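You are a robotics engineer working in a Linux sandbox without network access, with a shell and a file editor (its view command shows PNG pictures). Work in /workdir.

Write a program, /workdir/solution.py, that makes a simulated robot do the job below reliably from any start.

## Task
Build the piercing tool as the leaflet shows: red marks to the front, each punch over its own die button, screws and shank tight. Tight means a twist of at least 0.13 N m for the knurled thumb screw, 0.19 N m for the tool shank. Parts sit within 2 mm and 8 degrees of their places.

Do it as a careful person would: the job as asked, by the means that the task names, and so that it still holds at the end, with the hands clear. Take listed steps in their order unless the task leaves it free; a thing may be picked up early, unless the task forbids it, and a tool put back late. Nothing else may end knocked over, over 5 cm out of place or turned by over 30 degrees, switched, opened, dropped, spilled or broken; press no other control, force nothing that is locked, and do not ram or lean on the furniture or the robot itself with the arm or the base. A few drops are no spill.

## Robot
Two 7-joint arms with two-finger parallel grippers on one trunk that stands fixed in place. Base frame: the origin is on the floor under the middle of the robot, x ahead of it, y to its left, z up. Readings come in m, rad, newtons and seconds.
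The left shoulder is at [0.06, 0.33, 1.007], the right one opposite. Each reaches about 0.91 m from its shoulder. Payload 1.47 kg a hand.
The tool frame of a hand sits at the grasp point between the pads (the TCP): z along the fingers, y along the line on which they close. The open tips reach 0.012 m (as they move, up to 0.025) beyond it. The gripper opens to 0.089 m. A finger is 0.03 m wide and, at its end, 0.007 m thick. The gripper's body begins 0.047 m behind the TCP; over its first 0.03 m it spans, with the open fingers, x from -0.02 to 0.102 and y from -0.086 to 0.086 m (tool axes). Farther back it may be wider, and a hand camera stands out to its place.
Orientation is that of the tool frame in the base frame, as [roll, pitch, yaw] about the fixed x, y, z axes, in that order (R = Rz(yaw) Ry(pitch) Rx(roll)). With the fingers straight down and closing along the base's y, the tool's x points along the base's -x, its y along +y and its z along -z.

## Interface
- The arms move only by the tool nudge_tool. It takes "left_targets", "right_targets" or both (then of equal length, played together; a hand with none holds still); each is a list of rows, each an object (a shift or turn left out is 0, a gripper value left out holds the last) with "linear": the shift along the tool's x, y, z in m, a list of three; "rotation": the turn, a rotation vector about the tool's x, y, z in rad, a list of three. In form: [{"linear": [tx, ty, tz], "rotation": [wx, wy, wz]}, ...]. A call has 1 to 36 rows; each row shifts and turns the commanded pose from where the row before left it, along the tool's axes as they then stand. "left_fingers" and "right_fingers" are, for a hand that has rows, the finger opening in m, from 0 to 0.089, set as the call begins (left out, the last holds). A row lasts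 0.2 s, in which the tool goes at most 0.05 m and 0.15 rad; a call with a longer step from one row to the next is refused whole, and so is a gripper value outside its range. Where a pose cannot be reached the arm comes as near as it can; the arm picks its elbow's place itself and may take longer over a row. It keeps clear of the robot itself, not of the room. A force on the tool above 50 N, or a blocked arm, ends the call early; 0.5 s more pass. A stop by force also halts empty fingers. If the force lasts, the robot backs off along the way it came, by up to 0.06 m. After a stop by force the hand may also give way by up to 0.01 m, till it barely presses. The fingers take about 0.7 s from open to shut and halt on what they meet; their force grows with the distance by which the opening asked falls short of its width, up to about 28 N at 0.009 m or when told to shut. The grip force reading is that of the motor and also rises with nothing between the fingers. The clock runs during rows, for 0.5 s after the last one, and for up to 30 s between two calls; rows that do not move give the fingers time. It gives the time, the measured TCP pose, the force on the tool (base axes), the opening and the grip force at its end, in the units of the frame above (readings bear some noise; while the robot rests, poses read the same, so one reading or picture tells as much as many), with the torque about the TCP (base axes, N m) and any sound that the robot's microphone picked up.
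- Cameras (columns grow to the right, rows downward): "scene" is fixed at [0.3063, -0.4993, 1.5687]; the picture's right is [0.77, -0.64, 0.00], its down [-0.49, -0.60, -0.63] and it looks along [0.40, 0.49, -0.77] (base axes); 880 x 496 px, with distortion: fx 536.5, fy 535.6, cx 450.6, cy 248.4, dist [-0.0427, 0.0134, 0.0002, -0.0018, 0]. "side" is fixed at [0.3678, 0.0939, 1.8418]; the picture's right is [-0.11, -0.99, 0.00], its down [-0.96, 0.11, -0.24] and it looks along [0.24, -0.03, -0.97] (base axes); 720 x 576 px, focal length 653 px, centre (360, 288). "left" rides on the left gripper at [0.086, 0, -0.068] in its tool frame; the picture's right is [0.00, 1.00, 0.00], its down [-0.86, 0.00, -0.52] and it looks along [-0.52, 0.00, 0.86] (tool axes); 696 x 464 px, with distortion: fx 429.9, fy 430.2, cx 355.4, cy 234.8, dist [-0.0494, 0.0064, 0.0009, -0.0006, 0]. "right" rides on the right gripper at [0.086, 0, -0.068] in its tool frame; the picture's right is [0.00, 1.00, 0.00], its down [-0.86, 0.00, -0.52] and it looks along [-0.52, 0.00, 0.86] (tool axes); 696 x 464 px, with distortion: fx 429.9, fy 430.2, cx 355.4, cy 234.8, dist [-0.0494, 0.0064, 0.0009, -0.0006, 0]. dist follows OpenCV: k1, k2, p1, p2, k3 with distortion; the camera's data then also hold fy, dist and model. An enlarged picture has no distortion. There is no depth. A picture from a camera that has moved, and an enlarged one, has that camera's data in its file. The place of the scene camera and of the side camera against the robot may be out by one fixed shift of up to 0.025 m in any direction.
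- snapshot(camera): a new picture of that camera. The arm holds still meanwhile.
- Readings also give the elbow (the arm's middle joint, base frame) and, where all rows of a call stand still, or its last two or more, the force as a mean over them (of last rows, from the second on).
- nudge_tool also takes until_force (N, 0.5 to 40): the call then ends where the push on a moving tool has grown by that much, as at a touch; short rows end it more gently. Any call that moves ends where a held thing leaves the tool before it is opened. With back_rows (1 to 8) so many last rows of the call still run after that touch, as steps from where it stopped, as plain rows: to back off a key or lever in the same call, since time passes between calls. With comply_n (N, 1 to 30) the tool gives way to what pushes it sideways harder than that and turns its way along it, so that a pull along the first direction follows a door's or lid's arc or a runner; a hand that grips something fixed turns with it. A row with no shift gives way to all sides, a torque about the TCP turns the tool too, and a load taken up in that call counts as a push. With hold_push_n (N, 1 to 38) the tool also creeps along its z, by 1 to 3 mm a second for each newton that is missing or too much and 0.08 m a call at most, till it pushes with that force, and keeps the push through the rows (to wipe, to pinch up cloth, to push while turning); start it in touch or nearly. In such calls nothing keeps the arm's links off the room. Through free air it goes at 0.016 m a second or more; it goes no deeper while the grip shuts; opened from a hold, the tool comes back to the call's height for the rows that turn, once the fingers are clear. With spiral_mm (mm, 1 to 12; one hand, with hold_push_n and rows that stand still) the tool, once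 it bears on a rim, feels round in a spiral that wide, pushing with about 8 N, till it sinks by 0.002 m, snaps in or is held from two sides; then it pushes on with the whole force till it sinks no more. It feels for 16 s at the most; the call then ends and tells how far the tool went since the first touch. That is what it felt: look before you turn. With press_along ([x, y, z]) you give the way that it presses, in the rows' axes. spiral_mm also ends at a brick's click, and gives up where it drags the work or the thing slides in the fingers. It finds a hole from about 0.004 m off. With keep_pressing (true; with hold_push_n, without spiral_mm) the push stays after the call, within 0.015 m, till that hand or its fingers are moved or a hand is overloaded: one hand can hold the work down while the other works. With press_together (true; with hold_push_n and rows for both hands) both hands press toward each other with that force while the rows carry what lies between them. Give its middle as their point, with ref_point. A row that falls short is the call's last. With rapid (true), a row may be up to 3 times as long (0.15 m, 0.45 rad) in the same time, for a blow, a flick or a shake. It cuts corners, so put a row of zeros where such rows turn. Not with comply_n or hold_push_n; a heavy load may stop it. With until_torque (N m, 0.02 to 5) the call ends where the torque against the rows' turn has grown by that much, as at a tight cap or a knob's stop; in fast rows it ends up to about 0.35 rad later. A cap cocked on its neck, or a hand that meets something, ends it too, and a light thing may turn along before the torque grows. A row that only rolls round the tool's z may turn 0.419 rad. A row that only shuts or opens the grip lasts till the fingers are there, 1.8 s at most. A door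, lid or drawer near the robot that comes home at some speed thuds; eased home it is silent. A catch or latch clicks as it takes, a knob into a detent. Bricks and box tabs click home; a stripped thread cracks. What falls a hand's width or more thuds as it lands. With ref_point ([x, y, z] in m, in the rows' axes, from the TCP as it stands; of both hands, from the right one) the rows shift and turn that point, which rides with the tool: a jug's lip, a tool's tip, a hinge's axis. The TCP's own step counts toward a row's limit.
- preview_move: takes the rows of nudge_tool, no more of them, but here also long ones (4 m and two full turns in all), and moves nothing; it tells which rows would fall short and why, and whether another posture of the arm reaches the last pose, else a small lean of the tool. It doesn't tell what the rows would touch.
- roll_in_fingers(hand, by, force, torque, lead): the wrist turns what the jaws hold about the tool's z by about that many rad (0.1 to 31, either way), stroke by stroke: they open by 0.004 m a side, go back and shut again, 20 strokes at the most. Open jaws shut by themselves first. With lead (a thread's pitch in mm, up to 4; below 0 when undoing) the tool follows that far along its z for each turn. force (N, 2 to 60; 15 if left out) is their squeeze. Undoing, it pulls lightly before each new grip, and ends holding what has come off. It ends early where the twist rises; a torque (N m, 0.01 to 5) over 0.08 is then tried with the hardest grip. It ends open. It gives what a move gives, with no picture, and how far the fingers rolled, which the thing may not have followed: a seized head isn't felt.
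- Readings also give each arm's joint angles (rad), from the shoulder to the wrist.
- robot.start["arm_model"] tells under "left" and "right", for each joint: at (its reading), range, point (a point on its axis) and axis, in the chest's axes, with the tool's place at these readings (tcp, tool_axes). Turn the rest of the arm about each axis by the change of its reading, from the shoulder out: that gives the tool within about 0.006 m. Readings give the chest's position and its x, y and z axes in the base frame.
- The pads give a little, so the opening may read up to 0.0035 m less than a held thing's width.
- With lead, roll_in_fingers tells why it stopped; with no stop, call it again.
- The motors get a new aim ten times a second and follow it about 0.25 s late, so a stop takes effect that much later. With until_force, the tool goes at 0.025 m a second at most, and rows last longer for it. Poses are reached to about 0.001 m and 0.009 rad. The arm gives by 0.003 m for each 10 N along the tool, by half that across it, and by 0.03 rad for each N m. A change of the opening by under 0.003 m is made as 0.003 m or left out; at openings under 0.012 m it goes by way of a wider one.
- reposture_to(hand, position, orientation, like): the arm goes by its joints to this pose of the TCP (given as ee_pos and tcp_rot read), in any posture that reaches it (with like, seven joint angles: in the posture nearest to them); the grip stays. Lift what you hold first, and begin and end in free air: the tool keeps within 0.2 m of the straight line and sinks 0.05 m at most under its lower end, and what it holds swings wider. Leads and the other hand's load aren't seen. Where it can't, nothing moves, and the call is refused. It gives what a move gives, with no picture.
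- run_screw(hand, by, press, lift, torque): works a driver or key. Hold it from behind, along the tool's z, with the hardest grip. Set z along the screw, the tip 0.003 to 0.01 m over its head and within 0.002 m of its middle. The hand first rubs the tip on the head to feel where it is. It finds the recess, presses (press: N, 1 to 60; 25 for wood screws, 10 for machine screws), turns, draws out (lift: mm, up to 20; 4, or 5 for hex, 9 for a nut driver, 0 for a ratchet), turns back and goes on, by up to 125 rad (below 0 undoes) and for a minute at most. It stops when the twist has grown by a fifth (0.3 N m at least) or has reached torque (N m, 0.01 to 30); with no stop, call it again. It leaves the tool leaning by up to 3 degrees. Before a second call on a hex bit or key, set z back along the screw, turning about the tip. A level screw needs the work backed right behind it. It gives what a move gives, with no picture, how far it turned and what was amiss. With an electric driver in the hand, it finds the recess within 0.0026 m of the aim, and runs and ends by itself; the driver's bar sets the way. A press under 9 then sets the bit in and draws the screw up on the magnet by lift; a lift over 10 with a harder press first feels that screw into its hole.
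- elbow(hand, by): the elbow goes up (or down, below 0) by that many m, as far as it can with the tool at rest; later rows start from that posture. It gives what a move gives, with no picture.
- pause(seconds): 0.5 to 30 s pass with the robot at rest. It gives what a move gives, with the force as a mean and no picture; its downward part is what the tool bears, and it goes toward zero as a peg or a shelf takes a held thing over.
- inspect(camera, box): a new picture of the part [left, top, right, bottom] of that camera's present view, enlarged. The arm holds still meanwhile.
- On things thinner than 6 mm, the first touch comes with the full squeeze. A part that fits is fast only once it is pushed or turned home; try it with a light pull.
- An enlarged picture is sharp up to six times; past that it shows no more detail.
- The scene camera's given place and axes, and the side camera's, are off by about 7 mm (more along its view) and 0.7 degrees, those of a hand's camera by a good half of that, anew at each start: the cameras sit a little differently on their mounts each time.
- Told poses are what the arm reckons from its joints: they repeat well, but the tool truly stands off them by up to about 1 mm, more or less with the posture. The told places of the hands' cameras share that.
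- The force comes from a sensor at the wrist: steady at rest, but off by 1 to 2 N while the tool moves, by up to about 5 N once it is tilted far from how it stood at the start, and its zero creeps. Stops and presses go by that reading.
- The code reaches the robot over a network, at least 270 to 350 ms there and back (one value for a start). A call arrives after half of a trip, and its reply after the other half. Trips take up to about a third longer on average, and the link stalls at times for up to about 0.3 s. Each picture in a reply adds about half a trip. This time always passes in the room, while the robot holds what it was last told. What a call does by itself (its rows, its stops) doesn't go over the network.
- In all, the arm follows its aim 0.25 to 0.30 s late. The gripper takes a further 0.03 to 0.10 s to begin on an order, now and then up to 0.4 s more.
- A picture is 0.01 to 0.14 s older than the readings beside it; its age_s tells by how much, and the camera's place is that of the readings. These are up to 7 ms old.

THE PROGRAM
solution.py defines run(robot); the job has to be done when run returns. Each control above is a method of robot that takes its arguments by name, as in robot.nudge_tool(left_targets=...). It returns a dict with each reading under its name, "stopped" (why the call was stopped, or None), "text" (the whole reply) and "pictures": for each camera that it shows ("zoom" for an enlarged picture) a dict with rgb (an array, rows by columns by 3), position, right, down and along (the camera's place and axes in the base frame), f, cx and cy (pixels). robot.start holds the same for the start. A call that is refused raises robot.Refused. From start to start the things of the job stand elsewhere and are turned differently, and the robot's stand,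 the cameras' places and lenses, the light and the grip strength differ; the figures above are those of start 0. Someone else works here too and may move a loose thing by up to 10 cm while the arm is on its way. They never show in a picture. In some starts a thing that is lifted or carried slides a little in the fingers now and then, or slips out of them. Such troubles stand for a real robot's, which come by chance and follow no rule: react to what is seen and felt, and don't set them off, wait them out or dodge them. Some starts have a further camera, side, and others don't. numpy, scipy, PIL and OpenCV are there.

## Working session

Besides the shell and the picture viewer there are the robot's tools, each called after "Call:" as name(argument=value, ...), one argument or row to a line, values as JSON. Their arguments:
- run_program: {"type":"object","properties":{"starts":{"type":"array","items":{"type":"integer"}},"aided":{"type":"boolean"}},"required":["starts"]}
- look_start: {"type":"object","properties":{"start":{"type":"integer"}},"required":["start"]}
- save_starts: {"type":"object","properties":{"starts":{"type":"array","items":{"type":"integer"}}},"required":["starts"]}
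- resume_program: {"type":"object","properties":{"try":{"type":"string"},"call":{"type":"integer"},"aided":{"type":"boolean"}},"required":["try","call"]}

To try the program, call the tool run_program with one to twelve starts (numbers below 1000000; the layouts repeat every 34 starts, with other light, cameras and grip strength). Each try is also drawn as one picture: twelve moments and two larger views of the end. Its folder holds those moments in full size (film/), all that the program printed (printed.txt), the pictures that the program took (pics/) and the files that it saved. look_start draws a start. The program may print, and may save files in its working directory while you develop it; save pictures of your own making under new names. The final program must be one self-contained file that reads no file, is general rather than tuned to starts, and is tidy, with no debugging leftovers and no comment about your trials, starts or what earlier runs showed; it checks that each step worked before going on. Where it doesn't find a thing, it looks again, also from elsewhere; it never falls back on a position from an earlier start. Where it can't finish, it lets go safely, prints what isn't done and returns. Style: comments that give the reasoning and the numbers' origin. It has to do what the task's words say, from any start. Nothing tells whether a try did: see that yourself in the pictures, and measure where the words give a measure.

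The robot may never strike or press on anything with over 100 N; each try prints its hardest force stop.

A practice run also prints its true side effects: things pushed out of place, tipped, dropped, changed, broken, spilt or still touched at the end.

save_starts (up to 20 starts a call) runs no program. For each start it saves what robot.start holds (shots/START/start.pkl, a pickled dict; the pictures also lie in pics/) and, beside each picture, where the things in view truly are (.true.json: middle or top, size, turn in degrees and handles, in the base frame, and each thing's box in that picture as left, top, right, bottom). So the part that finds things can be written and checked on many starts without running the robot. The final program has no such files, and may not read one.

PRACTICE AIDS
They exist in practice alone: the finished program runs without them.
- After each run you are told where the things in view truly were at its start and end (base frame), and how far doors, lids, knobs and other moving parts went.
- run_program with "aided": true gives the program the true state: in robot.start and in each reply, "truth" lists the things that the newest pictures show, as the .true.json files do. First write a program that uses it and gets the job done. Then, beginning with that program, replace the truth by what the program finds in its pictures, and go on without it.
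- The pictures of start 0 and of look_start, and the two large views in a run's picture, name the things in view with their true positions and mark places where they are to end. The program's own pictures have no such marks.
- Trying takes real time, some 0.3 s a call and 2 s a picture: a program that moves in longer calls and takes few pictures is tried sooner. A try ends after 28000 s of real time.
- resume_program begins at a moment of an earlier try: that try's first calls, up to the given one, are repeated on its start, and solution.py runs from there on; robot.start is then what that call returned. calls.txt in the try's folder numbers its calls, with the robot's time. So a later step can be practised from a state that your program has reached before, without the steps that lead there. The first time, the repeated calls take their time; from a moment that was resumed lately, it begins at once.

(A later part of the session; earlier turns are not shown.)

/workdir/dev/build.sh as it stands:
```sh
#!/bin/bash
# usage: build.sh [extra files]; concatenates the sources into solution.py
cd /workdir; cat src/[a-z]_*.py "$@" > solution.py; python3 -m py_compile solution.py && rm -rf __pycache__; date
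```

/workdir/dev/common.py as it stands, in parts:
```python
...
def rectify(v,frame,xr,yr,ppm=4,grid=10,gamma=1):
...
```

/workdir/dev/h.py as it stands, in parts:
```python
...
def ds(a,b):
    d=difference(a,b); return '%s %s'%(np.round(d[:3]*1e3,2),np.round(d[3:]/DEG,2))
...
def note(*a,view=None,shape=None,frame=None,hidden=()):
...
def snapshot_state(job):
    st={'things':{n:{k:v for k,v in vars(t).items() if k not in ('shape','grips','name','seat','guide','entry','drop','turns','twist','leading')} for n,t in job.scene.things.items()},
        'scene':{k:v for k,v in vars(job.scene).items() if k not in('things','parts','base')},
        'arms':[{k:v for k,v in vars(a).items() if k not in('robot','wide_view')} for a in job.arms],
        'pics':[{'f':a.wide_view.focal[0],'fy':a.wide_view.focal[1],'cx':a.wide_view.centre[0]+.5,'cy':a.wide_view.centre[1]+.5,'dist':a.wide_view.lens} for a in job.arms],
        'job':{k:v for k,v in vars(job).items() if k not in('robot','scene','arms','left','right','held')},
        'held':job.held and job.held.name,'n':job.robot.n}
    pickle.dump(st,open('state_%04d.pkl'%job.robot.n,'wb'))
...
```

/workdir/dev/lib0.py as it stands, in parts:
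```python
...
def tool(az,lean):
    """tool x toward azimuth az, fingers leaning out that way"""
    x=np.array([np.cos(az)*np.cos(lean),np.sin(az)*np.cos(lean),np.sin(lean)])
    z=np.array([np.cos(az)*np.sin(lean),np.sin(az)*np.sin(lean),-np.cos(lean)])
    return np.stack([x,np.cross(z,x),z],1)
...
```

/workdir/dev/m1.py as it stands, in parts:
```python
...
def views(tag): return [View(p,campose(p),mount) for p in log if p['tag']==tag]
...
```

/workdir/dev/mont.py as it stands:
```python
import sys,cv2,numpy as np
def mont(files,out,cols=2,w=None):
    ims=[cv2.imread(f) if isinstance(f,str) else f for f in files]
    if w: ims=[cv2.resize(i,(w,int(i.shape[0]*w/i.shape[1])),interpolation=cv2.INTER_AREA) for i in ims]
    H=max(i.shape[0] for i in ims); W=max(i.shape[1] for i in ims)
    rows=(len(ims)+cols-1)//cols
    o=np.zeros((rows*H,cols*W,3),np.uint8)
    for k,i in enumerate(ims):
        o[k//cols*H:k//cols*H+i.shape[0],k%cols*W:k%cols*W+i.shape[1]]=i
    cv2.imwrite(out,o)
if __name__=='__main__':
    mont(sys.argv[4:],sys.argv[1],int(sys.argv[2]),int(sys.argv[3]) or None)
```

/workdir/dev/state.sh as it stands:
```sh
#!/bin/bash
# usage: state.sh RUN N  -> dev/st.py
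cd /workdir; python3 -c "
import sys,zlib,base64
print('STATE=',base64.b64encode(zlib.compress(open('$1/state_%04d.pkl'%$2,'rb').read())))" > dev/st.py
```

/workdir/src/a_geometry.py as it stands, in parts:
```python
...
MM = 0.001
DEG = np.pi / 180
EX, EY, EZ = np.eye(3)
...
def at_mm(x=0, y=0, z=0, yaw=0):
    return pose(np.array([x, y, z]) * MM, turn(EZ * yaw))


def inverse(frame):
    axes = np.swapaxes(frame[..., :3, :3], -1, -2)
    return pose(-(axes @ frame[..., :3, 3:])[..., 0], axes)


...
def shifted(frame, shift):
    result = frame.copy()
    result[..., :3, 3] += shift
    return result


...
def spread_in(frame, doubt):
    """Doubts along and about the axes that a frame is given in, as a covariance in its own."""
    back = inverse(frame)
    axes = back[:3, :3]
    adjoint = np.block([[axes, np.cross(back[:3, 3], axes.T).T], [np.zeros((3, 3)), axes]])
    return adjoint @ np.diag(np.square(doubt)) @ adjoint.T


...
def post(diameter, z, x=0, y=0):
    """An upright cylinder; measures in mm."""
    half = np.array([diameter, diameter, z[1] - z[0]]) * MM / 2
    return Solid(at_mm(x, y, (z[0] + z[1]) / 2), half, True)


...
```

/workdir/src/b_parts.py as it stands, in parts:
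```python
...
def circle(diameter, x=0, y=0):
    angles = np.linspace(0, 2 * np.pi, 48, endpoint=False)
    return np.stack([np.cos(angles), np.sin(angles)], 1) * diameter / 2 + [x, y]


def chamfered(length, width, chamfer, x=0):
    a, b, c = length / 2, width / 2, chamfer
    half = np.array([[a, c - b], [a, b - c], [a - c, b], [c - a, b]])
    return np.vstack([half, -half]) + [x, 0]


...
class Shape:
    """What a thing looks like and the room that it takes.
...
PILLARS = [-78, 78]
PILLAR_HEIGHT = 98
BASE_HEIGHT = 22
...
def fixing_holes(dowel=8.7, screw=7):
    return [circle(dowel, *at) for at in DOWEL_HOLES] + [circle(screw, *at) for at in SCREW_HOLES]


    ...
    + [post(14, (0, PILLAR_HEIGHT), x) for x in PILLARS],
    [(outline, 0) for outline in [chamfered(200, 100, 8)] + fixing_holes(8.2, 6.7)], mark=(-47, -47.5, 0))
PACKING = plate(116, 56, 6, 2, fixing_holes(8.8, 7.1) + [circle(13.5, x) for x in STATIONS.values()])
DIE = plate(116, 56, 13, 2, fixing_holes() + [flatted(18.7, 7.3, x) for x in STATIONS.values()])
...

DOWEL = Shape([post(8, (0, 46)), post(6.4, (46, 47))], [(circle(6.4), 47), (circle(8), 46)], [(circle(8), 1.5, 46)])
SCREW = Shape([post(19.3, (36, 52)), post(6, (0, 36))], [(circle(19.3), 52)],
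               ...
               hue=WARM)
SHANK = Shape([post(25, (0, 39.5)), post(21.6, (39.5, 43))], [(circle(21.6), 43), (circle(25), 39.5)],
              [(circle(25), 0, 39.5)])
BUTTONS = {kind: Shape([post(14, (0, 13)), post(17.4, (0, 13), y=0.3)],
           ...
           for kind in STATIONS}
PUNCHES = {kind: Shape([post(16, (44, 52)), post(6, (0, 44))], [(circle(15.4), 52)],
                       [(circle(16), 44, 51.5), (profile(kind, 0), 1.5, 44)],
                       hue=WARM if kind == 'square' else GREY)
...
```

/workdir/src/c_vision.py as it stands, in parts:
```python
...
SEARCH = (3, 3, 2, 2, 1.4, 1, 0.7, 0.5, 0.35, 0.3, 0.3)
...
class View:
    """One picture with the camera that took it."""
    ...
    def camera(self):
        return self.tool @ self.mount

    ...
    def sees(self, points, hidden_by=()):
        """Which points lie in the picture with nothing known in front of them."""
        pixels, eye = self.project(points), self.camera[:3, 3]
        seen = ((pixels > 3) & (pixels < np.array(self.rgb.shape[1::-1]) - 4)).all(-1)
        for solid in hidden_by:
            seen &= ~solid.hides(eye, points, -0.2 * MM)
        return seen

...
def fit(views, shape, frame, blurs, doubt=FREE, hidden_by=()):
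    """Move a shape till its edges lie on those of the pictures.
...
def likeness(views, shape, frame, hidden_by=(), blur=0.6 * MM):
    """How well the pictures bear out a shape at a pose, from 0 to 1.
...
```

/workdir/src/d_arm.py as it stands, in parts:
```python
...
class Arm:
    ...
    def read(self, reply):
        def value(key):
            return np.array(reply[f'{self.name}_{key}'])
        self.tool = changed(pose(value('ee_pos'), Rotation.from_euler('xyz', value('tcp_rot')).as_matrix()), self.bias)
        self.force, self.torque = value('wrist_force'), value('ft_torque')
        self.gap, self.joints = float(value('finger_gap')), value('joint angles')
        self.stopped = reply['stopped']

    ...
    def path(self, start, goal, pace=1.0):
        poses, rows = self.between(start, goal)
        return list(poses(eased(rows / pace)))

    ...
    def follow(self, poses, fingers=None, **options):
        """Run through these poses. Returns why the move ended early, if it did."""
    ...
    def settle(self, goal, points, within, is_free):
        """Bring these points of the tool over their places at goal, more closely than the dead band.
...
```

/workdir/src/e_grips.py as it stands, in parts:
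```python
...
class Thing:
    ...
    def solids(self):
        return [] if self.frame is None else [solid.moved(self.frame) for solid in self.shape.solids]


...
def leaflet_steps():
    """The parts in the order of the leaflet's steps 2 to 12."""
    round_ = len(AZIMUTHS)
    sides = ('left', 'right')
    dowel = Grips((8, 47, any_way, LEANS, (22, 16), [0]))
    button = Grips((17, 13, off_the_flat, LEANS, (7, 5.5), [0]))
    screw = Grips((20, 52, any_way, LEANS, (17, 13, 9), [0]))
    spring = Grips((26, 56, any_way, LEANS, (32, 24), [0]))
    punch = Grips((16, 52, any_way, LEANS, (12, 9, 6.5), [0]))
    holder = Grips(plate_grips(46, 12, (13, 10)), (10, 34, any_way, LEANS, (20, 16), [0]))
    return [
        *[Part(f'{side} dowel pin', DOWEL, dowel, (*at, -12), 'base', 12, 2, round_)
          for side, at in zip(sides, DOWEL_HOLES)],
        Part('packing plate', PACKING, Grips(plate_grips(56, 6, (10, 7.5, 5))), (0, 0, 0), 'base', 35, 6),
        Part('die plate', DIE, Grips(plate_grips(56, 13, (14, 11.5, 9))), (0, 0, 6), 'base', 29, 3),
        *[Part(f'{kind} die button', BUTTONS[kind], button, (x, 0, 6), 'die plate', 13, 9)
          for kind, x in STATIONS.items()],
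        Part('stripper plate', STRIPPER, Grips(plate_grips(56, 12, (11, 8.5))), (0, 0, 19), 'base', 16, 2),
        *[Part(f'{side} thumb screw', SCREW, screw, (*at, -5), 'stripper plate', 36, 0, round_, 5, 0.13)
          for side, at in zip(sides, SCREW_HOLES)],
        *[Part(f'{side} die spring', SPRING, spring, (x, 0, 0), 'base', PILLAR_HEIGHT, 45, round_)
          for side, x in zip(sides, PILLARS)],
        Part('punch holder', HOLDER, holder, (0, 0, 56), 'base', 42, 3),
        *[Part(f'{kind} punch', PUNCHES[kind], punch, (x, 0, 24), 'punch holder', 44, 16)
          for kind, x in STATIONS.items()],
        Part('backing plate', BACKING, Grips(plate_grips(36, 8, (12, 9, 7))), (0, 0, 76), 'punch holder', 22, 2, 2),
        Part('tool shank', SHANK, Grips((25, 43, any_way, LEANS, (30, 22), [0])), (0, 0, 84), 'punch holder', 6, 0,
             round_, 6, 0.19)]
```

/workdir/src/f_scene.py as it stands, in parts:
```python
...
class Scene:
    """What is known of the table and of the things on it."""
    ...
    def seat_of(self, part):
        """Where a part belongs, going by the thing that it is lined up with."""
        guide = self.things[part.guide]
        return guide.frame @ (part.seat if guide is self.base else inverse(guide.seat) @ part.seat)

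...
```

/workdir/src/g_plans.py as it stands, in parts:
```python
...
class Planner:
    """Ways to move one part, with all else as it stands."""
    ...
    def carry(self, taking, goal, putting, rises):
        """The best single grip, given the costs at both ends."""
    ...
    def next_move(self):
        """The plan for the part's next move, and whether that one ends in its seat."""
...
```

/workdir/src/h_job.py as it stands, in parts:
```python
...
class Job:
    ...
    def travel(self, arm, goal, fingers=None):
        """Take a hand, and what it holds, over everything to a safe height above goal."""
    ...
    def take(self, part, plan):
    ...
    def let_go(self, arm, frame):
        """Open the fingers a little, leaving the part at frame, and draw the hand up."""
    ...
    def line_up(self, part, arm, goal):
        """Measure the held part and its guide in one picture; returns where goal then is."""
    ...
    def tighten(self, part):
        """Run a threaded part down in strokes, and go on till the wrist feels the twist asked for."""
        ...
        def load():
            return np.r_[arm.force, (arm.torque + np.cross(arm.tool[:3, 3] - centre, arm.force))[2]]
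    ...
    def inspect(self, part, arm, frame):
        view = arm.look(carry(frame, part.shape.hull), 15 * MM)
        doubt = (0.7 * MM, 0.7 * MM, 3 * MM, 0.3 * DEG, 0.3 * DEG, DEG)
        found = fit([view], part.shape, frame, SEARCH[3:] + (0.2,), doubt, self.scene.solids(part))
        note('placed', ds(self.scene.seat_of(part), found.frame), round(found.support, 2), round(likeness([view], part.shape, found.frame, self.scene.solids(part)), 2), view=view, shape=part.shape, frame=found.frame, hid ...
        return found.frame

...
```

```bash
cd /workdir; cat >> dev/common.py <<'E'
def loadviews(run):
    """Views of a harness run by call number, with .things (frames known at that time)."""
    vs=pickle.load(open(run+'/views.pkl','rb')); files=sorted(glob.glob(run+'/pics/*.png'),key=lambda f:int(os.path.basename(f).split('_')[0]))
    files=[f for f in files if not os.path.basename(f).startswith('000')][-len(vs):]
    class L(dict):
        def __getitem__(s,n):
            d,f=dict.__getitem__(s,n); p=json.load(open(f[:-4]+'.json')); p['rgb']=cv2.imread(f)[...,::-1].copy()
            v=View(p,d['tool'],d['mount'],d['gap']); v.things=d['things']; v.arm=d['arm']; assert abs(v.focal[0]-d['focal'][0])<1,(f,n); return v
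    return L({d['n']:(d,f) for d,f in zip(vs,files)})
E
cat > dev/m21.py <<'E'
exec(open('/workdir/dev/common.py').read())
V=loadviews('runs/026_start2'); print(list(V))
ims=[]
for n in (94,108,202,210,220,230):
    v=V[n]; b=v.things['base']
    for x in (-78,78):
        ims.append(rectify(v,b@at_mm(x,0,98),(-12,12),(-12,12),ppm=11,grid=2))
cv2.imwrite('v/a.jpg',np.vstack([np.hstack(ims[0::2]),np.hstack(ims[1::2])]))
E
python3 dev/m21.py
```

```text
[35, 37, 42, 47, 51, 53, 55, 60, 66, 70, 73, 75, 81, 87, 89, 94, 101, 108, 111, 113, 118, 121, 125, 129, 131, 136, 144, 151, 155, 157, 162, 168, 172, 174, 176, 181, 188, 192, 195, 197, 202, 206, 210, 213, 215, 220, 230, 241]
```

View /workdir/v/a.jpg

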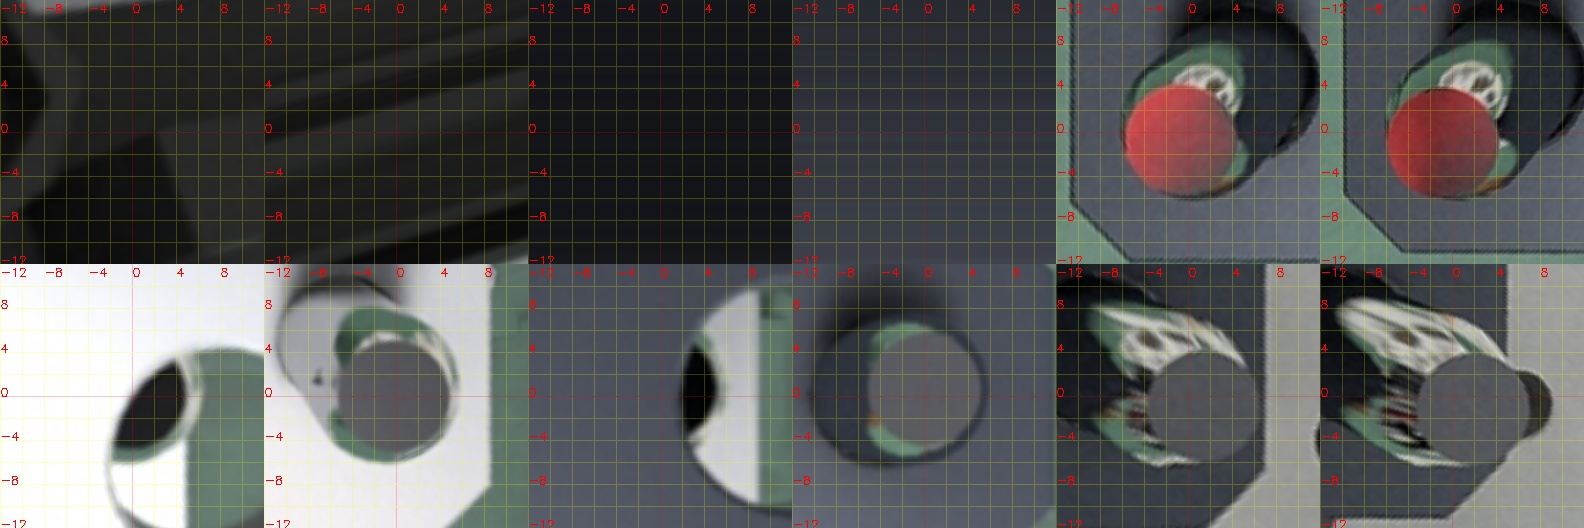

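```bash
cd /workdir; cat > dev/m21.py <<'E'
exec(open('/workdir/dev/common.py').read())
V=loadviews('runs/026_start2')
rays={-78:[],78:[]}
for n in (42,47,51,60,66,70,108,118,121,125,136,144,151,162,168,172,181,188,192,210,220,230):
    v=V[n]; b=v.things['base']
    for x in (-78,78):
        if not v.sees(carry(b,np.array([[x,0,100]])*MM),v.fingers).all(): continue
        f=fit([v],Shape([post(1,(0,1))],[(circle(10.2),0)]),b@at_mm(x,0,100),SEARCH[3:],(2*MM,2*MM,1e-5,1e-4,1e-4,1e-4))
        if f.support<0.6: continue
        p=carry(inverse(b),f.frame[:3,3]); e=carry(inverse(b),v.camera[:3,3]); d=(p-e)/(p-e)[2]
        print(n,v.arm,x,p*1e3-[x,0,0],d[:2],round(f.support,2)); rays[x].append((p,d))
for x,r in rays.items():
    A=np.vstack([np.c_[np.eye(2),-d[:2]] for p,d in r]); y=np.concatenate([p[:2]-d[:2]*p[2] for p,d in r]); print(x,np.linalg.lstsq(A,y,rcond=None)[0]*1e3)
E
python3 dev/m21.py
```

```text
51 right -78 [ -0.237  -0.135 100.   ] [-0.293  0.264] 0.9
70 right 78 [ -0.564  -0.439 100.   ] [-0.177  0.493] 0.92
108 left 78 [ -0.648   0.209 100.   ] [-0.193  0.198] 0.7
118 right -78 [  0.042  -0.09  100.   ] [0.071 0.027] 0.73
121 right -78 [  0.76   -0.429 100.   ] [0.079 0.038] 0.65
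181 right 78 [  0.293   0.137 100.   ] [-0.483  0.043] 0.65
188 right 78 [  0.314   0.024 100.   ] [-0.573  0.057] 0.81
210 left 78 [ -0.566   0.602 100.   ] [-0.275  0.   ] 0.76
220 right -78 [ -0.06   -0.061 100.   ] [0.324 0.35 ] 0.82
220 right 78 [ -0.025  -0.303 100.   ] [-0.71   0.351] 0.74
230 right -78 [  0.008  -0.289 100.   ] [0.4  0.41] 0.84
230 right 78 [  0.165  -0.445 100.   ] [-0.86   0.412] 0.84
-78 [-77.92   -0.243  99.807]
78 [ 77.172   0.293 101.457]
```

```bash
cd /workdir; python3 - <<'E'
p='src/b_parts.py'; s=open(p).read()
s=s.replace("PILLAR_HEIGHT = 98","PILLAR_HEIGHT = 100")
s=s.replace("""    [(outline, 0) for outline in [chamfered(200, 100, 8)] + fixing_holes(8.2, 6.7)], mark=(-47, -47.5, 0))""",
"""    [(outline, 0) for outline in [chamfered(200, 100, 8)] + fixing_holes(8.2, 6.7)]
    + [(circle(10.2, x), PILLAR_HEIGHT) for x in PILLARS], mark=(-47, -47.5, 0))""")
open(p,'w').write(s)
p='src/e_grips.py'; s=open(p).read()
s=s.replace("(0, 0, 56), 'base', 42, 3)","(0, 0, 56), 'base', 44, 3)").replace("(0, 0, 76), 'punch holder', 22, 2, 2)","(0, 0, 76), 'base', 24, 2, 2)").replace("(0, 0, 84), 'punch holder', 6, 0,","(0, 0, 84), 'base', 11, 0,")
open(p,'w').write(s)
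E
cat > dev/e7.py <<'E'
@guarded
def run(job):
    part=job.scene.parts[-1]; self=job
    plan,seating=Planner(job.arms,job.scene,part).next_move(); arm=plan.arm
    job.take(part,plan)
    self.travel(arm, shifted(plan.goal, EZ * part.entry) @ inverse(self.in_hand))
    seat = self.line_up(part, arm, plan.goal)
    arm.settle(shifted(seat, EZ * 18 * MM) @ inverse(self.in_hand),carry(self.in_hand, part.leading), 0.3 * MM,lambda a:True)
    seat = self.line_up(part, arm, plan.goal)
    for k in range(14):
        arm.follow([shifted(arm.aim,-EZ*1.3*MM),shifted(arm.aim,-EZ*1.3*MM)]); note('step',ds(seat,arm.tool@self.in_hand),arm.force,arm.torque,arm.gap)
        if arm.force[2]>7: break
    self.line_up(part, arm, plan.goal)
    self.let_go(arm, shifted(self.scene.seat_of(part), EZ * part.thread))
    self.inspect(part, arm, part.frame)
    snapshot_state(job)
    job.tighten(part)
    snapshot_state(job)
E
dev/state.sh runs/026_start2 210; dev/build.sh dev/st.py dev/h.py dev/e7.py
```

```text
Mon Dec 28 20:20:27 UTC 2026
```

Call:
resume_program(
  try="runs/026_start2",
  call=210,
  aided=true,
)

```text
start 2: the program ran to its end; ended at 632 s after 92 calls; force stops 0; side effects: none; picture: runs/027_start2/film.png
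truly, at the start (base frame, m): packing plate middle [0.606, 0.336, 0.761], turned -74.0 degrees; die plate middle [0.688, 0.36, 0.764], turned -74.0 degrees; stripper plate middle [0.771, 0.385, 0.764], turned -74.0 degrees; punch holder middle [0.861, 0.447, 0.775], turned 118.0 degrees; backing plate middle [0.568, 0.138, 0.762], turned -83.0 degrees; round die button middle [0.614, -0.127, 0.77], turned -102.0 degrees; round punch middle [0.671, -0.139, 0.772], turned -102.0 degrees; square die button middle [0.603, -0.176, 0.77], turned -102.0 degrees; square punch middle [0.661, -0.188, 0.772], turned -102.0 degrees; oblong die button middle [0.593, -0.225, 0.77], turned -102.0 degrees; oblong punch middle [0.651, -0.237, 0.772], turned -102.0 degrees; triangular die button middle [0.583, -0.274, 0.77], turned -102.0 degrees; triangular punch middle [0.641, -0.286, 0.772], turned -102.0 degrees; dowel pin middle [0.725, -0.15, 0.769], turned -102.0 degrees; die spring middle [0.784, -0.163, 0.792], turned -102.0 degrees; dowel pin middle [0.715, -0.199, 0.769], turned -102.0 degrees
truly, at the end (base frame, m): packing plate middle [0.606, 0.336, 0.761], turned -74.0 degrees; die plate middle [0.688, 0.36, 0.764], turned -74.0 degrees; stripper plate middle [0.771, 0.385, 0.764], turned -74.0 degrees; punch holder middle [0.711, 0.03, 0.835], turned -90.0 degrees; backing plate middle [0.711, 0.03, 0.842], turned -90.0 degrees; round die button middle [0.614, -0.127, 0.77], turned -102.0 degrees; round punch middle [0.711, 0.072, 0.812], turned -99.0 degrees; square die button middle [0.603, -0.176, 0.77], turned -102.0 degrees; oblong die button middle [0.593, -0.225, 0.77], turned -102.0 degrees; oblong punch middle [0.711, 0.009, 0.812], turned -88.0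 degrees; triangular die button middle [0.583, -0.274, 0.77], turned -102.0 degrees; triangular punch middle [0.712, -0.013, 0.812], turned -90.0 degrees; dowel pin middle [0.725, -0.15, 0.769], turned -102.0 degrees; die spring middle [0.712, 0.108, 0.79], turned -89.0 degrees; dowel pin middle [0.715, -0.199, 0.769], turned -102.0 degrees; die spring middle [0.712, -0.048, 0.79], turned -91.0 degrees
```

```bash
cd /workdir; grep -v -E "seen|shut|^[0-9]+ down" runs/027*/log.txt | cut -c1-170 | head -90
```

```text
222 held [ 0.4  -0.6   0.13] [-0.53 -0.38  0.03] 0.59 0.76
222 guide [-0.02  0.08  0.36] [ 0.   -0.    0.02] 0.84 [0.1  0.07 0.21]
225 held [ 0.37 -0.57  0.04] [-0.47 -0.34  0.02] 0.57 0.75
225 guide [ 0.03 -0.06  0.18] [ 0.   -0.    0.05] 0.85 [0.09 0.07 0.17]
226 step [ 0.12  0.26 17.06] [-0.08 -0.1  -0.03] [ 0.  -0.3 -1.7] [0.04 0.   0.02] 0.025
227 step [-0.08  0.46 14.86] [-0.08 -0.1  -0.03] [ 0.4 -0.9 -1.6] [0.12 0.07 0.04] 0.025
228 step [-0.28  0.46 13.76] [-0.08 -0.1  -0.03] [ 0.6 -0.6 -1.7] [0.09 0.08 0.03] 0.025
229 step [-0.08  0.46 12.16] [-0.08 -0.1  -0.03] [ 0.2 -0.7 -1.7] [0.11 0.03 0.02] 0.025
230 step [-0.28  0.56 11.06] [-0.08 -0.1  -0.03] [ 0.5 -1.  -1.4] [0.14 0.09 0.04] 0.025
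231 step [-0.58  0.66  9.56] [-0.08 -0.1  -0.03] [ 0.5 -1.  -1.4] [0.13 0.09 0.05] 0.025
232 step [-0.38  0.66  8.26] [-0.08 -0.1  -0.03] [ 0.4 -0.6 -1.5] [0.08 0.06 0.03] 0.025
233 step [-0.55  0.62  7.06] [-0.14 -0.01  0.  ] [ 0.2 -0.7 -1.6] [0.09 0.03 0.04] 0.025
234 step [-0.22  0.33  5.77] [ 0.01 -0.04 -0.03] [-0.4 -0.6 -1.9] [0.05 0.03 0.01] 0.025
235 step [-0.22  0.33  5.77] [ 0.01 -0.04 -0.03] [-0.3 -0.8 -0.9] [0.03 0.1  0.03] 0.025
236 step [-0.24  0.27  5.68] [ 0.06 -0.02 -0.03] [-0.5 -0.9  1.4] [0.02 0.05 0.02] 0.025
237 step [-0.14  0.17  5.69] [ 0.2  -0.02 -0.05] [-1.7 -1.4  4. ] [0.01 0.08 0.03] 0.025
238 step [-0.24  0.27  5.69] [ 0.2  -0.02 -0.05] [-3.5 -3.   5.7] [-0.01  0.15  0.05] 0.025
239 step [-0.28  0.23  5.7 ] [ 0.29  0.05 -0.04] [-2.6 -1.7  6.3] [-0.07  0.15  0.03] 0.025
240 held [ 0.64 -1.05 -0.12] [-1.14 -0.7   0.01] 0.6 0.79
240 guide [ 0.08 -0.18  0.09] [0.   0.   0.02] 0.88 [0.09 0.07 0.16]
243 placed [-0.3  -0.24  4.09] [ 0.01 -0.09  0.02] 0.54 0.71
243 stroke 5.647471518373222 left 130.0 25.0 [ 6.76 -8.06 41.9 ]
252 stroke 0 gap 25.0 turned 130 twist 0.006 [-0.6 -1.7 -0.2] [711.47  29.3  850.12] None
256 stroke 1 gap 24.6 turned 130 twist 0.001 [-0.1  0.2  0. ] [711.43  29.18 850.12] None
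260 stroke 2 gap 25.0 turned 130 twist 0.030 [ 0.   0.  -0.1] [711.42  29.19 850.12] None
262 placed [0.73 0.19 2.85] [ 0.01 -0.01  0.17] 0.6 0.73
265 stroke 3 gap 25.0 turned 130 twist 0.035 [-1.3  0.   3. ] [711.42  29.19 847.45] None
269 stroke 4 gap 25.0 turned 130 twist 0.011 [ 0.  -0.5 -1.5] [711.33  29.19 847.45] None
273 stroke 5 gap 25.0 turned 130 twist -0.012 [0.1 0.9 0. ] [711.33  29.16 847.45] None
275 placed [0.44 0.59 1.2 ] [ 0.01 -0.04  0.15] 0.61 0.75
278 stroke 6 gap 25.0 turned 130 twist -0.021 [-2.7  1.9  3.6] [711.34  29.22 845.8 ] None
282 stroke 7 gap 25.0 turned 130 twist 0.036 [-0.5  1.  -1.9] [711.15  29.36 845.8 ] None
286 stroke 8 gap 25.0 turned 130 twist -0.017 [-0.2 -1.8  0.2] [711.12  29.43 845.8 ] None
288 placed [ 0.23  0.07 -0.43] [ 0.02 -0.02  0.17] 0.64 0.8
291 stroke 9 gap 25.0 turned 130 twist -0.015 [ 0.6 -1.5  2.3] [711.1   29.3  844.18] None
295 stroke 10 gap 24.6 turned 130 twist 0.055 [-0.5  0.1 -1.5] [711.14  29.19 844.18] None
299 stroke 11 gap 25.0 turned 50 twist -0.214 [ 0.1  1.3 -0.1] [711.11  29.2  844.18] stopped in row 8 (left hand): the torque grew by the amount asked; the
301 placed [ 0.6   0.21 -1.47] [-0.    0.    0.16] 0.65 0.8
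```

```bash
cd /workdir; sed -n '/^293 /,/^302 /p' runs/027*/trace.txt | cut -c1-420; echo; grep -B1 -A1 "torque grew" runs/025*/trace.txt | cut -c1-200 | head -24
```

```text
293 609.2 nudge l 1 {'left_fingers': 0.0} [703.3  23.  886. ] [ 0.36  0.89  0.37  1.07 -0.77  1.2   1.57] F [-1.8  0.6 -0.6] T [ 0.03 -0.17 -0.02] gap 0.0246 
294 614.5 nudge l 18 {'until_torque': 0.39} [710.6  39.6 885.7] [-0.24  1.15  1.11  1.08 -0.61  1.15 -0.99] F [-1.4 -0.4 -1.5] T [ 0.04 -0.23  0.12] gap 0.0246 
295 616.6 nudge l 1 {'left_fingers': 0.033} [710.6  39.5 886.7] [-0.24  1.15  1.11  1.07 -0.61  1.15 -0.99] F [-0.9 -0.5  0. ] T [ 0.03 -0.14  0.07] gap 0.0328 
296 621.3 nudge l 19 {} [703.2  23.1 886.6] [ 0.36  0.88  0.36  1.08 -0.75  1.19  1.56] F [-0.4 -0.1 -0.8] T [ 0.03 -0.07 -0.01] gap 0.0328 
297 622.8 nudge l 1 {'left_fingers': 0.0} [703.   23.3 886.8] [ 0.36  0.88  0.36  1.08 -0.75  1.19  1.56] F [-1.3  0.4 -0.5] T [ 0.07 -0.09  0.01] gap 0.025 
298 625.8 nudge l 18 {'until_torque': 0.39} [700.3  31.  886.6] [-0.    0.72  0.61  1.52 -0.8   0.7   0.78] F [-0.5  0.6 -0.8] T [ 0.18 -0.11 -0.14] gap 0.0246 stopped in row 8 (left hand): the torque grew by the amount asked; the commanded pose is now the measured one
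299 627.0 nudge l 1 {'left_fingers': 0.033} [700.3  30.9 886.7] [ 0.    0.72  0.6   1.52 -0.8   0.7   0.79] F [-0.6 -0.7 -0.7] T [ 0.05 -0.12  0.06] gap 0.0328 
300 629.7 nudge l 9 {} [702.4  22.8 885.7] [ 0.37  0.88  0.34  1.08 -0.74  1.18  1.56] F [-0.6 -0.1 -0.7] T [ 0.03 -0.08 -0.02] gap 0.0328 
302 632.2 nudge l 5 {} [702.4  22.5 927. ] [ 0.39  0.85  0.34  1.01 -0.71  1.26  1.51] F [-0.3 -0.2 -0.6] T [ 0.04 -0.05  0.  ] gap 0.0328 

349 695.8 nudge l 1 {'left_fingers': 0.0} [725.7  61.2 830. ] [ 0.17  0.93  0.37  1.14 -0.4   0.96  0.4 ] F [-1.  -0.2 -0.6] T [-0.02 -0.12  0.  ] gap 0.0195 
350 697.4 nudge l 12 {'until_torque': 0.3} [725.7  62.2 831.1] [ 0.14  0.93  0.41  1.15 -0.41  0.96  0.21] F [-1.6  0.1  0.7] T [ 0.04 -0.03  0.02] gap 0.0191 stopped in row 4 (left hand): the torque 
351 698.7 nudge l 1 {'left_fingers': 0.028} [725.7  61.9 829.8] [ 0.14  0.94  0.41  1.15 -0.41  0.96  0.21] F [-0.9 -0.7 -0.2] T [ 0.09 -0.14  0.03] gap 0.0277 
--
357 709.0 nudge l 1 {'left_fingers': 0.0} [726.   61.3 830.2] [ 0.19  0.93  0.34  1.15 -0.38  0.95  0.4 ] F [-0.8 -0.8 -0.4] T [ 0.07 -0.09  0.  ] gap 0.0195 
358 710.5 nudge l 12 {'until_torque': 0.3} [726.3  61.9 831.2] [ 0.15  0.93  0.39  1.14 -0.38  0.96  0.2 ] F [-2.6  0.3  1. ] T [ 0.   -0.13 -0.02] gap 0.0191 stopped in row 4 (left hand): the torque 
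359 711.8 nudge l 1 {'left_fingers': 0.028} [726.4  61.8 830.1] [ 0.15  0.94  0.38  1.14 -0.38  0.96  0.2 ] F [-1.2 -0.5 -0.6] T [ 0.03 -0.18  0.02] gap 0.0277 
--
362 715.5 nudge l 1 {'left_fingers': 0.0} [725.8  61.4 830.1] [ 0.19  0.92  0.33  1.15 -0.37  0.95  0.39] F [ 0.  -1.1 -0.9] T [ 0.14 -0.14 -0.04] gap 0.0195 
363 717.1 nudge l 12 {'until_torque': 0.3} [726.5  62.  829.9] [ 0.15  0.93  0.39  1.16 -0.37  0.94  0.16] F [ 0.1 -0.5 -0.1] T [-0.02 -0.15 -0.04] gap 0.0195 stopped in row 4 (left hand): the torque 
364 718.4 nudge l 1 {'left_fingers': 0.028} [726.5  62.  829.9] [ 0.15  0.93  0.39  1.16 -0.37  0.94  0.17] F [-0.8 -0.4 -0.3] T [ 0.03 -0.12  0.03] gap 0.0285 
--
388 758.0 nudge l 1 {'left_fingers': 0.0} [725.1  61.6 829.9] [ 0.23  0.91  0.27  1.16 -0.3   0.94  0.36] F [-0.8 -0.1 -0.5] T [-0.07 -0.09 -0.03] gap 0.0195 
389 759.6 nudge l 12 {'until_torque': 0.3} [726.3  62.  830.3] [ 0.19  0.92  0.32  1.16 -0.31  0.93  0.16] F [-0.9 -1.1 -0.6] T [ 0.06 -0.21 -0.05] gap 0.0195 stopped in row 4 (left hand): the torque 
390 760.9 nudge l 1 {'left_fingers': 0.028} [726.3  62.  830.2] [ 0.19  0.92  0.32  1.16 -0.31  0.93  0.16] F [-1.  -0.6 -0.5] T [ 0.06 -0.15  0.03] gap 0.0285 
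--
396 770.7 nudge l 1 {'left_fingers': 0.0} [726.1  61.2 829.7] [ 0.24  0.92  0.25  1.14 -0.29  0.94  0.35] F [-0.4  0.1 -0.3] T [-0.16 -0.16 -0.03] gap 0.0195 
397 772.3 nudge l 12 {'until_torque': 0.3} [725.6  62.2 829.7] [ 0.2   0.91  0.3   1.16 -0.29  0.93  0.15] F [-0.1 -0.9 -0.4] T [-0.08 -0.05 -0.07] gap 0.0195 stopped in row 4 (left hand): the torque 
398 773.6 nudge l 1 {'left_fingers': 0.028} [725.6  62.2 829.7] [ 0.2   0.91  0.3   1.16 -0.29  0.93  0.15] F [-0.5 -0.7 -0.6] T [ 0.06 -0.08  0.03] gap 0.0285 
--
405 783.8 nudge l 1 {'left_fingers': 0.0} [726.3  61.5 830.1] [ 0.25  0.91  0.24  1.14 -0.27  0.94  0.34] F [-0.4 -0.4 -0.5] T [-0.12 -0.16 -0.01] gap 0.0195 
406 785.5 nudge l 12 {'until_torque': 0.3} [726.8  62.  830.1] [ 0.2   0.92  0.29  1.15 -0.28  0.94  0.13] F [-0.4 -0.2  0.1] T [ 0.06 -0.1  -0.06] gap 0.0195 stopped in row 4 (left hand): the torque 
407 786.7 nudge l 1 {'left_fingers': 0.028} [726.7  62.  830. ] [ 0.2   0.92  0.29  1.15 -0.28  0.94  0.13] F [-0.7 -0.7 -0.3] T [ 0.06 -0.1   0.03] gap 0.0285 
--
```

```bash
cd /workdir; cat > dev/m22.py <<'E'
exec(open('/workdir/dev/common.py').read())
import re
for run in sys.argv[1:]:
    V=loadviews(run); sc=Scene(); part=None; last=None
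    for line in open(run+'/log.txt'):
        m=re.match(r'(\d+) (.*?) (True|False) ',line)
        if m and m[2] in sc.things: part=sc.things[m[2]]; last=None
        m=re.match(r'(\d+) held',line)
        if m:
            n=int(m[1]); v=V[n]
            if last is not None:
                for k,f in v.things.items(): sc.things[k].frame=f
                ih=inverse(last.tool)@part.frame; g=v.tool@ih; hid=sc.solids(part)
                doubt=spread_in(ih,(1*MM,0.5*MM,1*MM,0.3*DEG,2*DEG,0.5*DEG)); out=[]; t=time.time()
                for s in range(0,22,3):
                    f=fit([v],part.shape,shifted(g,-EZ*s*MM),SEARCH[4:]+(0.2,),doubt,hid)
                    out.append('%5.1f %2d %2d'%((f.frame-g)[2,3]*1e3,f.support*100,likeness([v],part.shape,f.frame,hid,0.3*MM)*100))
                print('%3d %-12s'%(n,part.name[:12]),'|'.join(out),'%.1f'%(time.time()-t))
            last=v
E
python3 dev/m22.py runs/025_start2 runs/026_start2
```

```text
 46 left dowel p   0.0 65 75| -2.9 54 62| -6.0 50 53| -9.1 52 57|-12.1 47 52|-15.0 49 52|-18.1 52 54|-21.2 50 53 0.4
 68 right dowel   -0.0 66 75| -2.9 68 79| -6.0 67 76| -9.3 60 66|-12.1 61 65|-15.1 48 52|-18.0 50 52|-21.0 57 56 0.4
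 86 packing plat   0.1 70  0| -2.9 13  0| -5.7 25  0| -8.9 11  0|-11.9 21  0|-15.0 13  0|-18.1 10  0|-21.1 12  0 0.5
105 die plate     -0.1 70  0| -2.8 14  0| -5.9 12  0| -9.3 16  0|-12.0 22  0|-15.0 12  0|-18.0  8  0|-21.1 11  0 0.6
111 die plate      0.0 12  0| -3.2 12  0| -6.1 23  0| -9.2 10  0|-12.0 12  0|-15.0  9  0|-17.9  6  0|-21.0  5  0 0.6
135 round die bu  -0.2 77 85| -3.0 74 85| -5.8 75 86| -8.7 55 70|-12.0 47 56|-15.0 51 60|-18.0  0  0|-21.0  0  0 0.2
159 square die b  -0.2 71 82| -2.5 72 82| -6.0 40 51| -9.2 56 64|-12.0 51 60|-15.0 38 52|-18.0  0  0|-21.0  0  0 0.3
176 oblong die b   0.3 75 84| -2.7 74 82| -5.7 59 70| -9.0 43 52|-12.1 42 54|-15.0 38 46|-18.0  0  0|-21.0  0  0 0.3
193 triangular d   0.4 75 83| -2.8 65 78| -5.9 59 74| -9.0 42 54|-11.9 48 56|-15.0 44 50|-18.0  0  0|-21.0  0  0 0.3
211 stripper pla   0.2 78 80| -0.7 62 61| -5.7 29 33| -9.2 21 27|-11.3 17 11|-14.7 12  8|-17.7 14  8|-21.0 10  6 0.7
229 left thumb s  -0.2 61 72| -2.5 62 72| -5.9 49 56| -8.9 43 49|-12.1 39 42|-15.0 38 43|-18.0 43 45|-21.0 26 29 0.4
430 right thumb   -0.1 48 54| -3.1 44 54| -6.0 41 48| -8.9 34 40|-11.9 37 41|-14.9 34 36|-18.0 21 24|-21.0 19 19 0.4
 47 left die spr  -0.1 86 88| -3.0 84 85| -5.7 80 82| -9.2 74 68|-11.9 72 62|-14.7 71 62|-18.0 72 62|-20.9 70 60 0.4
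 66 right die sp  -0.1 81 84| -2.8 70 70| -5.9 73 77| -8.7 63 59|-12.2 63 59|-14.7 60 56|-18.2 57 53|-21.0 60 58 0.4
101 punch holder  -0.1 76 79| -1.8 64 62| -5.7 33 32| -9.3 38 18|-11.5 39 20|-14.8 30 13|-18.0 27 11|-21.3 29 13 0.5
121 round punch    0.2 59 70| -2.9 67 76| -5.9 55 72| -8.9 52 63|-12.1 42 54|-15.0 40 52|-18.1 41 54|-21.1 35 48 0.3
144 square punch   0.0 72 83| -3.2 66 80| -5.9 73 80| -9.0 54 72|-12.0 55 69|-15.0 51 65|-18.0 48 63|-21.0 43 59 0.3
168 oblong punch   0.1 60 76| -2.9 77 87| -6.3 74 82| -8.9 83 86|-11.9 52 63|-15.0 40 49|-18.0 39 45|-21.0 35 41 0.3
188 triangular p  -0.1 73 79| -2.5 70 78| -6.0 50 52| -8.9 55 58|-11.8 48 54|-15.0 39 44|-18.0 32 38|-21.0 29 37 0.4
206 backing plat  -0.0 72 69| -1.8 65 64| -5.6 34 39| -8.7 19 27|-11.9 10 13|-14.9  7 11|-18.0  6  9|-21.0  5  7 0.5
230 tool shank    -0.5 40 49| -3.3 57 62| -5.7 64 70| -9.1 45 44|-12.1 44 46|-15.3 45 47|-18.2 42 46|-21.3 39 44 0.4
241 tool shank    -0.5 42 51| -3.2 57 63| -5.5 64 70| -9.2 45 43|-12.2 45 47|-15.3 43 46|-17.9 40 44|-21.2 40 45 0.4
```

```bash
cd /workdir; cat > dev/m23.py <<'E'
exec(open('/workdir/dev/common.py').read())
sc=Scene(); ims=[]
for run,items in (('runs/026_start2',[(113,'round punch',52),(131,'square punch',52),(157,'oblong punch',52),(176,'triangular punch',52),(215,'tool shank',43),(37,'left die spring',56)]),
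                  ('runs/025_start2',[(37,'left dowel pin',47),(55,'right dowel pin',47)])):
    V=loadviews(run)
    for n,name,z in items:
        v=V[n]; f=v.things[name]; r=14 if z in(43,56) else 10 if z==52 else 6
        ims.append(cv2.resize(rectify(v,f@at_mm(0,0,z),(-r,r),(-r,r),ppm=200/r,grid=2,gamma=0.7),(400,400)))
        print(n,name,carry(inverse(f),v.camera[:3,3])*1e3)
cv2.imwrite('v/a.jpg',np.vstack([np.hstack(ims[:4]),np.hstack(ims[4:])]))
E
python3 dev/m23.py
```

```text
113 round punch [-23.715   4.455 199.109]
131 square punch [ 12.195   8.884 196.004]
157 oblong punch [ -1.648   0.644 202.029]
176 triangular punch [-45.506   9.86  190.658]
215 tool shank [-29.601  52.626 171.024]
37 left die spring [-29.59   25.325 195.767]
37 left dowel pin [-29.444  52.063 176.005]
55 right dowel pin [  6.253   9.023 191.924]
```

View /workdir/v/a.jpg

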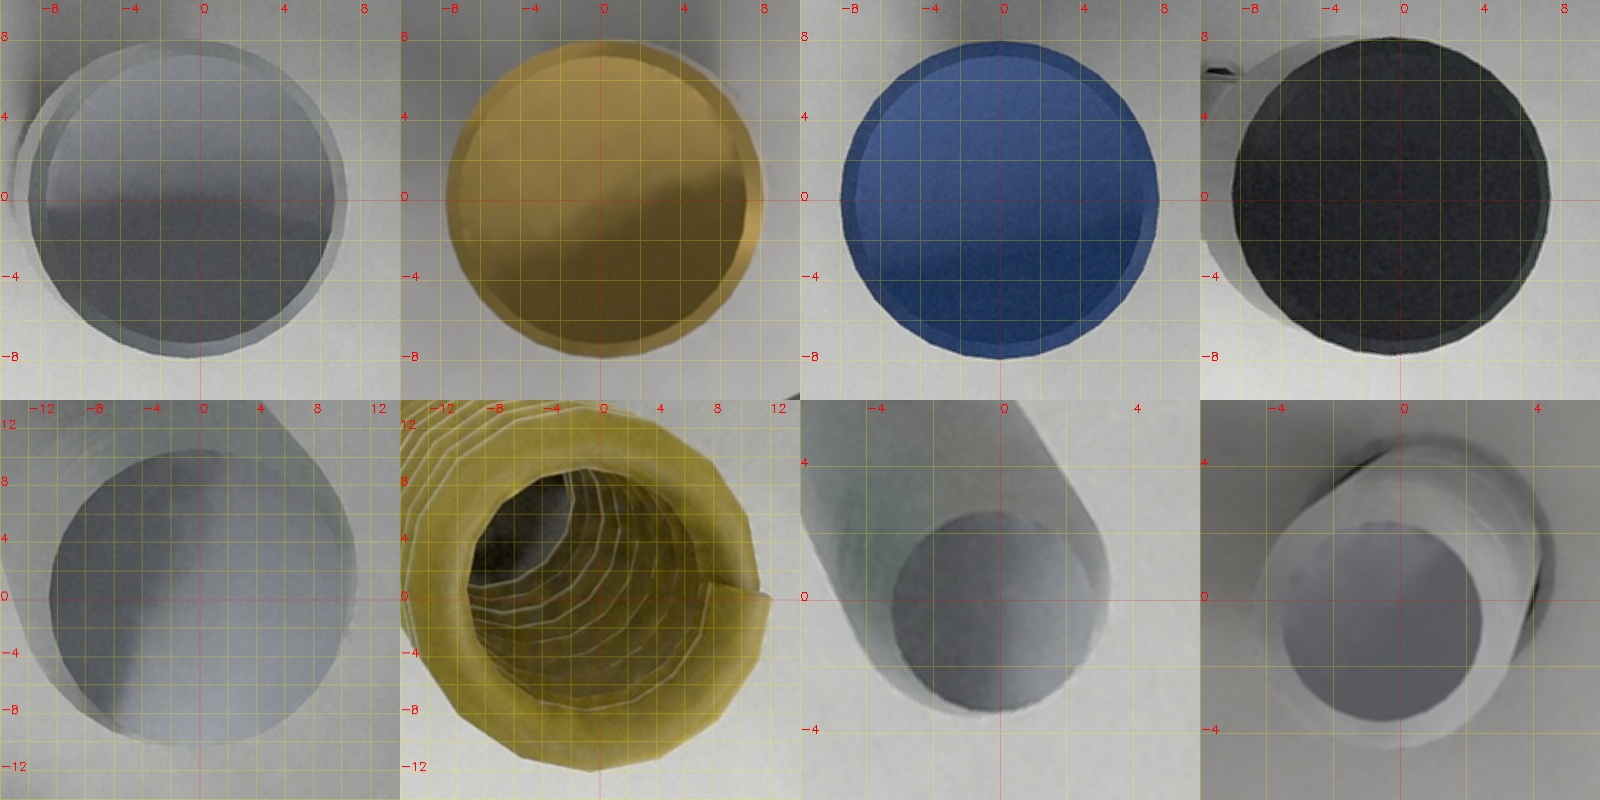

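```bash
cd /workdir; python3 - <<'E'
import json,glob
seen={}
for f in glob.glob('shots/*/pics/*.true.json')+glob.glob('shots/*/*.true.json'):
    d=json.load(open(f)); d=d if isinstance(d,list) else d.get('things',d)
    for t in d:
        if isinstance(t,dict): seen.setdefault(t['name'],t.get('size'))
print(seen)
p='src/b_parts.py'; s=open(p).read()
s=s.replace("""DOWEL = Shape([post(8, (0, 46)), post(6.4, (46, 47))], [(circle(6.4), 47), (circle(8), 46)], [(circle(8), 1.5, 46)])""",
"""DOWEL = Shape([post(8, (0, 44)), post(6, (44, 46))], [(circle(6), 46), (circle(8), 44)], [(circle(8), 2, 44)])""")
s=s.replace("""SHANK = Shape([post(25, (0, 39.5)), post(21.6, (39.5, 43))], [(circle(21.6), 43), (circle(25), 39.5)],
              [(circle(25), 0, 39.5)])""","""SHANK = Shape([post(25, (0, 38.5)), post(21, (38.5, 42))], [(circle(21), 42)], [(circle(25), 0, 38.5)])""")
s=s.replace("""Shape([post(16, (44, 52)), post(6, (0, 44))], [(circle(15.4), 52)],
                       [(circle(16), 44, 51.5),""","""Shape([post(15.9, (44, 51.2)), post(6, (0, 44)), post(14.4, (51.2, 52))],
                       [(circle(14.4), 52), (circle(15.9), 51.2)], [(circle(15.9), 44, 51.2),""")
open(p,'w').write(s)
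p='dev/m22.py'; s=open(p).read()
s=s.replace("""out.append('%5.1f %2d %2d'%((f.frame-g)[2,3]*1e3,f.support*100,likeness([v],part.shape,f.frame,hid,0.3*MM)*100))""",
"""out.append('%5.1f %2d %.1f'%((f.frame-g)[2,3]*1e3,f.support*100,np.linalg.norm((carry(f.frame,part.shape.middle)-carry(g,part.shape.middle))[:2])*1e3))""").replace("range(0,22,3)","range(0,13,3)")
open(p,'w').write(s)
E
python3 dev/m22.py runs/025_start2 runs/026_start2 | grep -v plat
```

```text
{'packing plate': [0.116, 0.056, 0.006], 'die plate': [0.116, 0.056, 0.013], 'stripper plate': [0.116, 0.056, 0.012], 'punch holder': [0.19, 0.046, 0.034], 'backing plate': [0.19, 0.036, 0.008], 'round die button': [0.018, 0.016, 0.013], 'round punch': [0.016, 0.016, 0.052], 'square die button': [0.018, 0.016, 0.013], 'square punch': [0.016, 0.016, 0.052], 'oblong die button': [0.018, 0.016, 0.013], 'oblong punch': [0.016, 0.016, 0.052], 'triangular die button': [0.018, 0.016, 0.013], 'triangular punch': [0.016, 0.016, 0.052], 'dowel pin': [0.008, 0.008, 0.047], 'die spring': [0.026, 0.026, 0.056]}
 46 left dowel p   0.7 70 0.2| -3.0 51 0.5| -6.0 50 0.1| -8.9 52 0.2|-12.0 52 0.1 0.2
 68 right dowel    0.1 67 0.1| -2.8 63 0.3| -6.3 59 1.0| -9.2 63 1.2|-12.2 54 1.1 0.2
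135 round die bu  -0.2 77 0.0| -3.0 74 0.1| -5.8 75 0.3| -8.7 55 0.4|-12.0 47 0.3 0.2
159 square die b  -0.2 71 0.1| -2.5 72 0.6| -6.0 40 0.1| -9.2 56 0.8|-12.0 51 0.2 0.2
176 oblong die b   0.3 75 0.1| -2.7 74 0.3| -5.7 59 0.8| -9.0 43 0.7|-12.1 42 0.5 0.2
193 triangular d   0.4 75 0.1| -2.8 65 0.1| -5.9 59 0.5| -9.0 42 0.2|-11.9 48 0.3 0.2
211 stripper pla   0.2 78 0.0| -0.7 62 0.1| -5.7 29 0.6| -9.2 21 0.1|-11.3 17 0.2 0.3
229 left thumb s  -0.2 61 0.0| -2.5 62 0.6| -5.9 49 0.5| -8.9 43 0.1|-12.1 39 0.3 0.2
430 right thumb   -0.1 48 0.3| -3.1 44 0.6| -6.0 41 0.5| -8.9 34 0.1|-11.9 37 0.4 0.2
 47 left die spr  -0.1 86 0.1| -3.0 84 0.1| -5.7 80 0.3| -9.2 74 0.1|-11.9 72 0.1 0.2
 66 right die sp  -0.1 81 0.1| -2.8 70 0.5| -5.9 73 0.6| -8.7 63 0.4|-12.2 63 0.2 0.2
101 punch holder  -0.1 76 0.1| -1.8 64 0.3| -5.7 33 0.2| -9.3 38 0.1|-11.5 39 0.3 0.3
121 round punch    0.4 80 0.5| -2.9 63 0.1| -5.6 58 0.4| -8.9 39 0.8|-12.0 43 0.4 0.2
144 square punch   0.2 85 0.1| -3.1 66 0.0| -5.7 60 0.0| -8.8 49 0.1|-11.9 44 0.3 0.3
168 oblong punch   0.1 82 0.3| -2.7 60 0.1| -5.9 62 0.1| -8.8 51 0.3|-11.8 45 0.5 0.2
188 triangular p   0.1 68 0.1| -2.5 59 0.7| -5.9 46 0.2| -8.9 45 0.4|-11.8 45 0.5 0.3
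230 tool shank    -0.8 53 0.4| -3.6 80 0.5| -4.6 78 0.9| -9.1 47 0.6|-12.1 50 0.5 0.2
241 tool shank    -0.9 58 0.2| -3.4 81 0.6| -5.5 55 1.0| -9.1 46 0.6|-12.1 51 0.5 0.2
```

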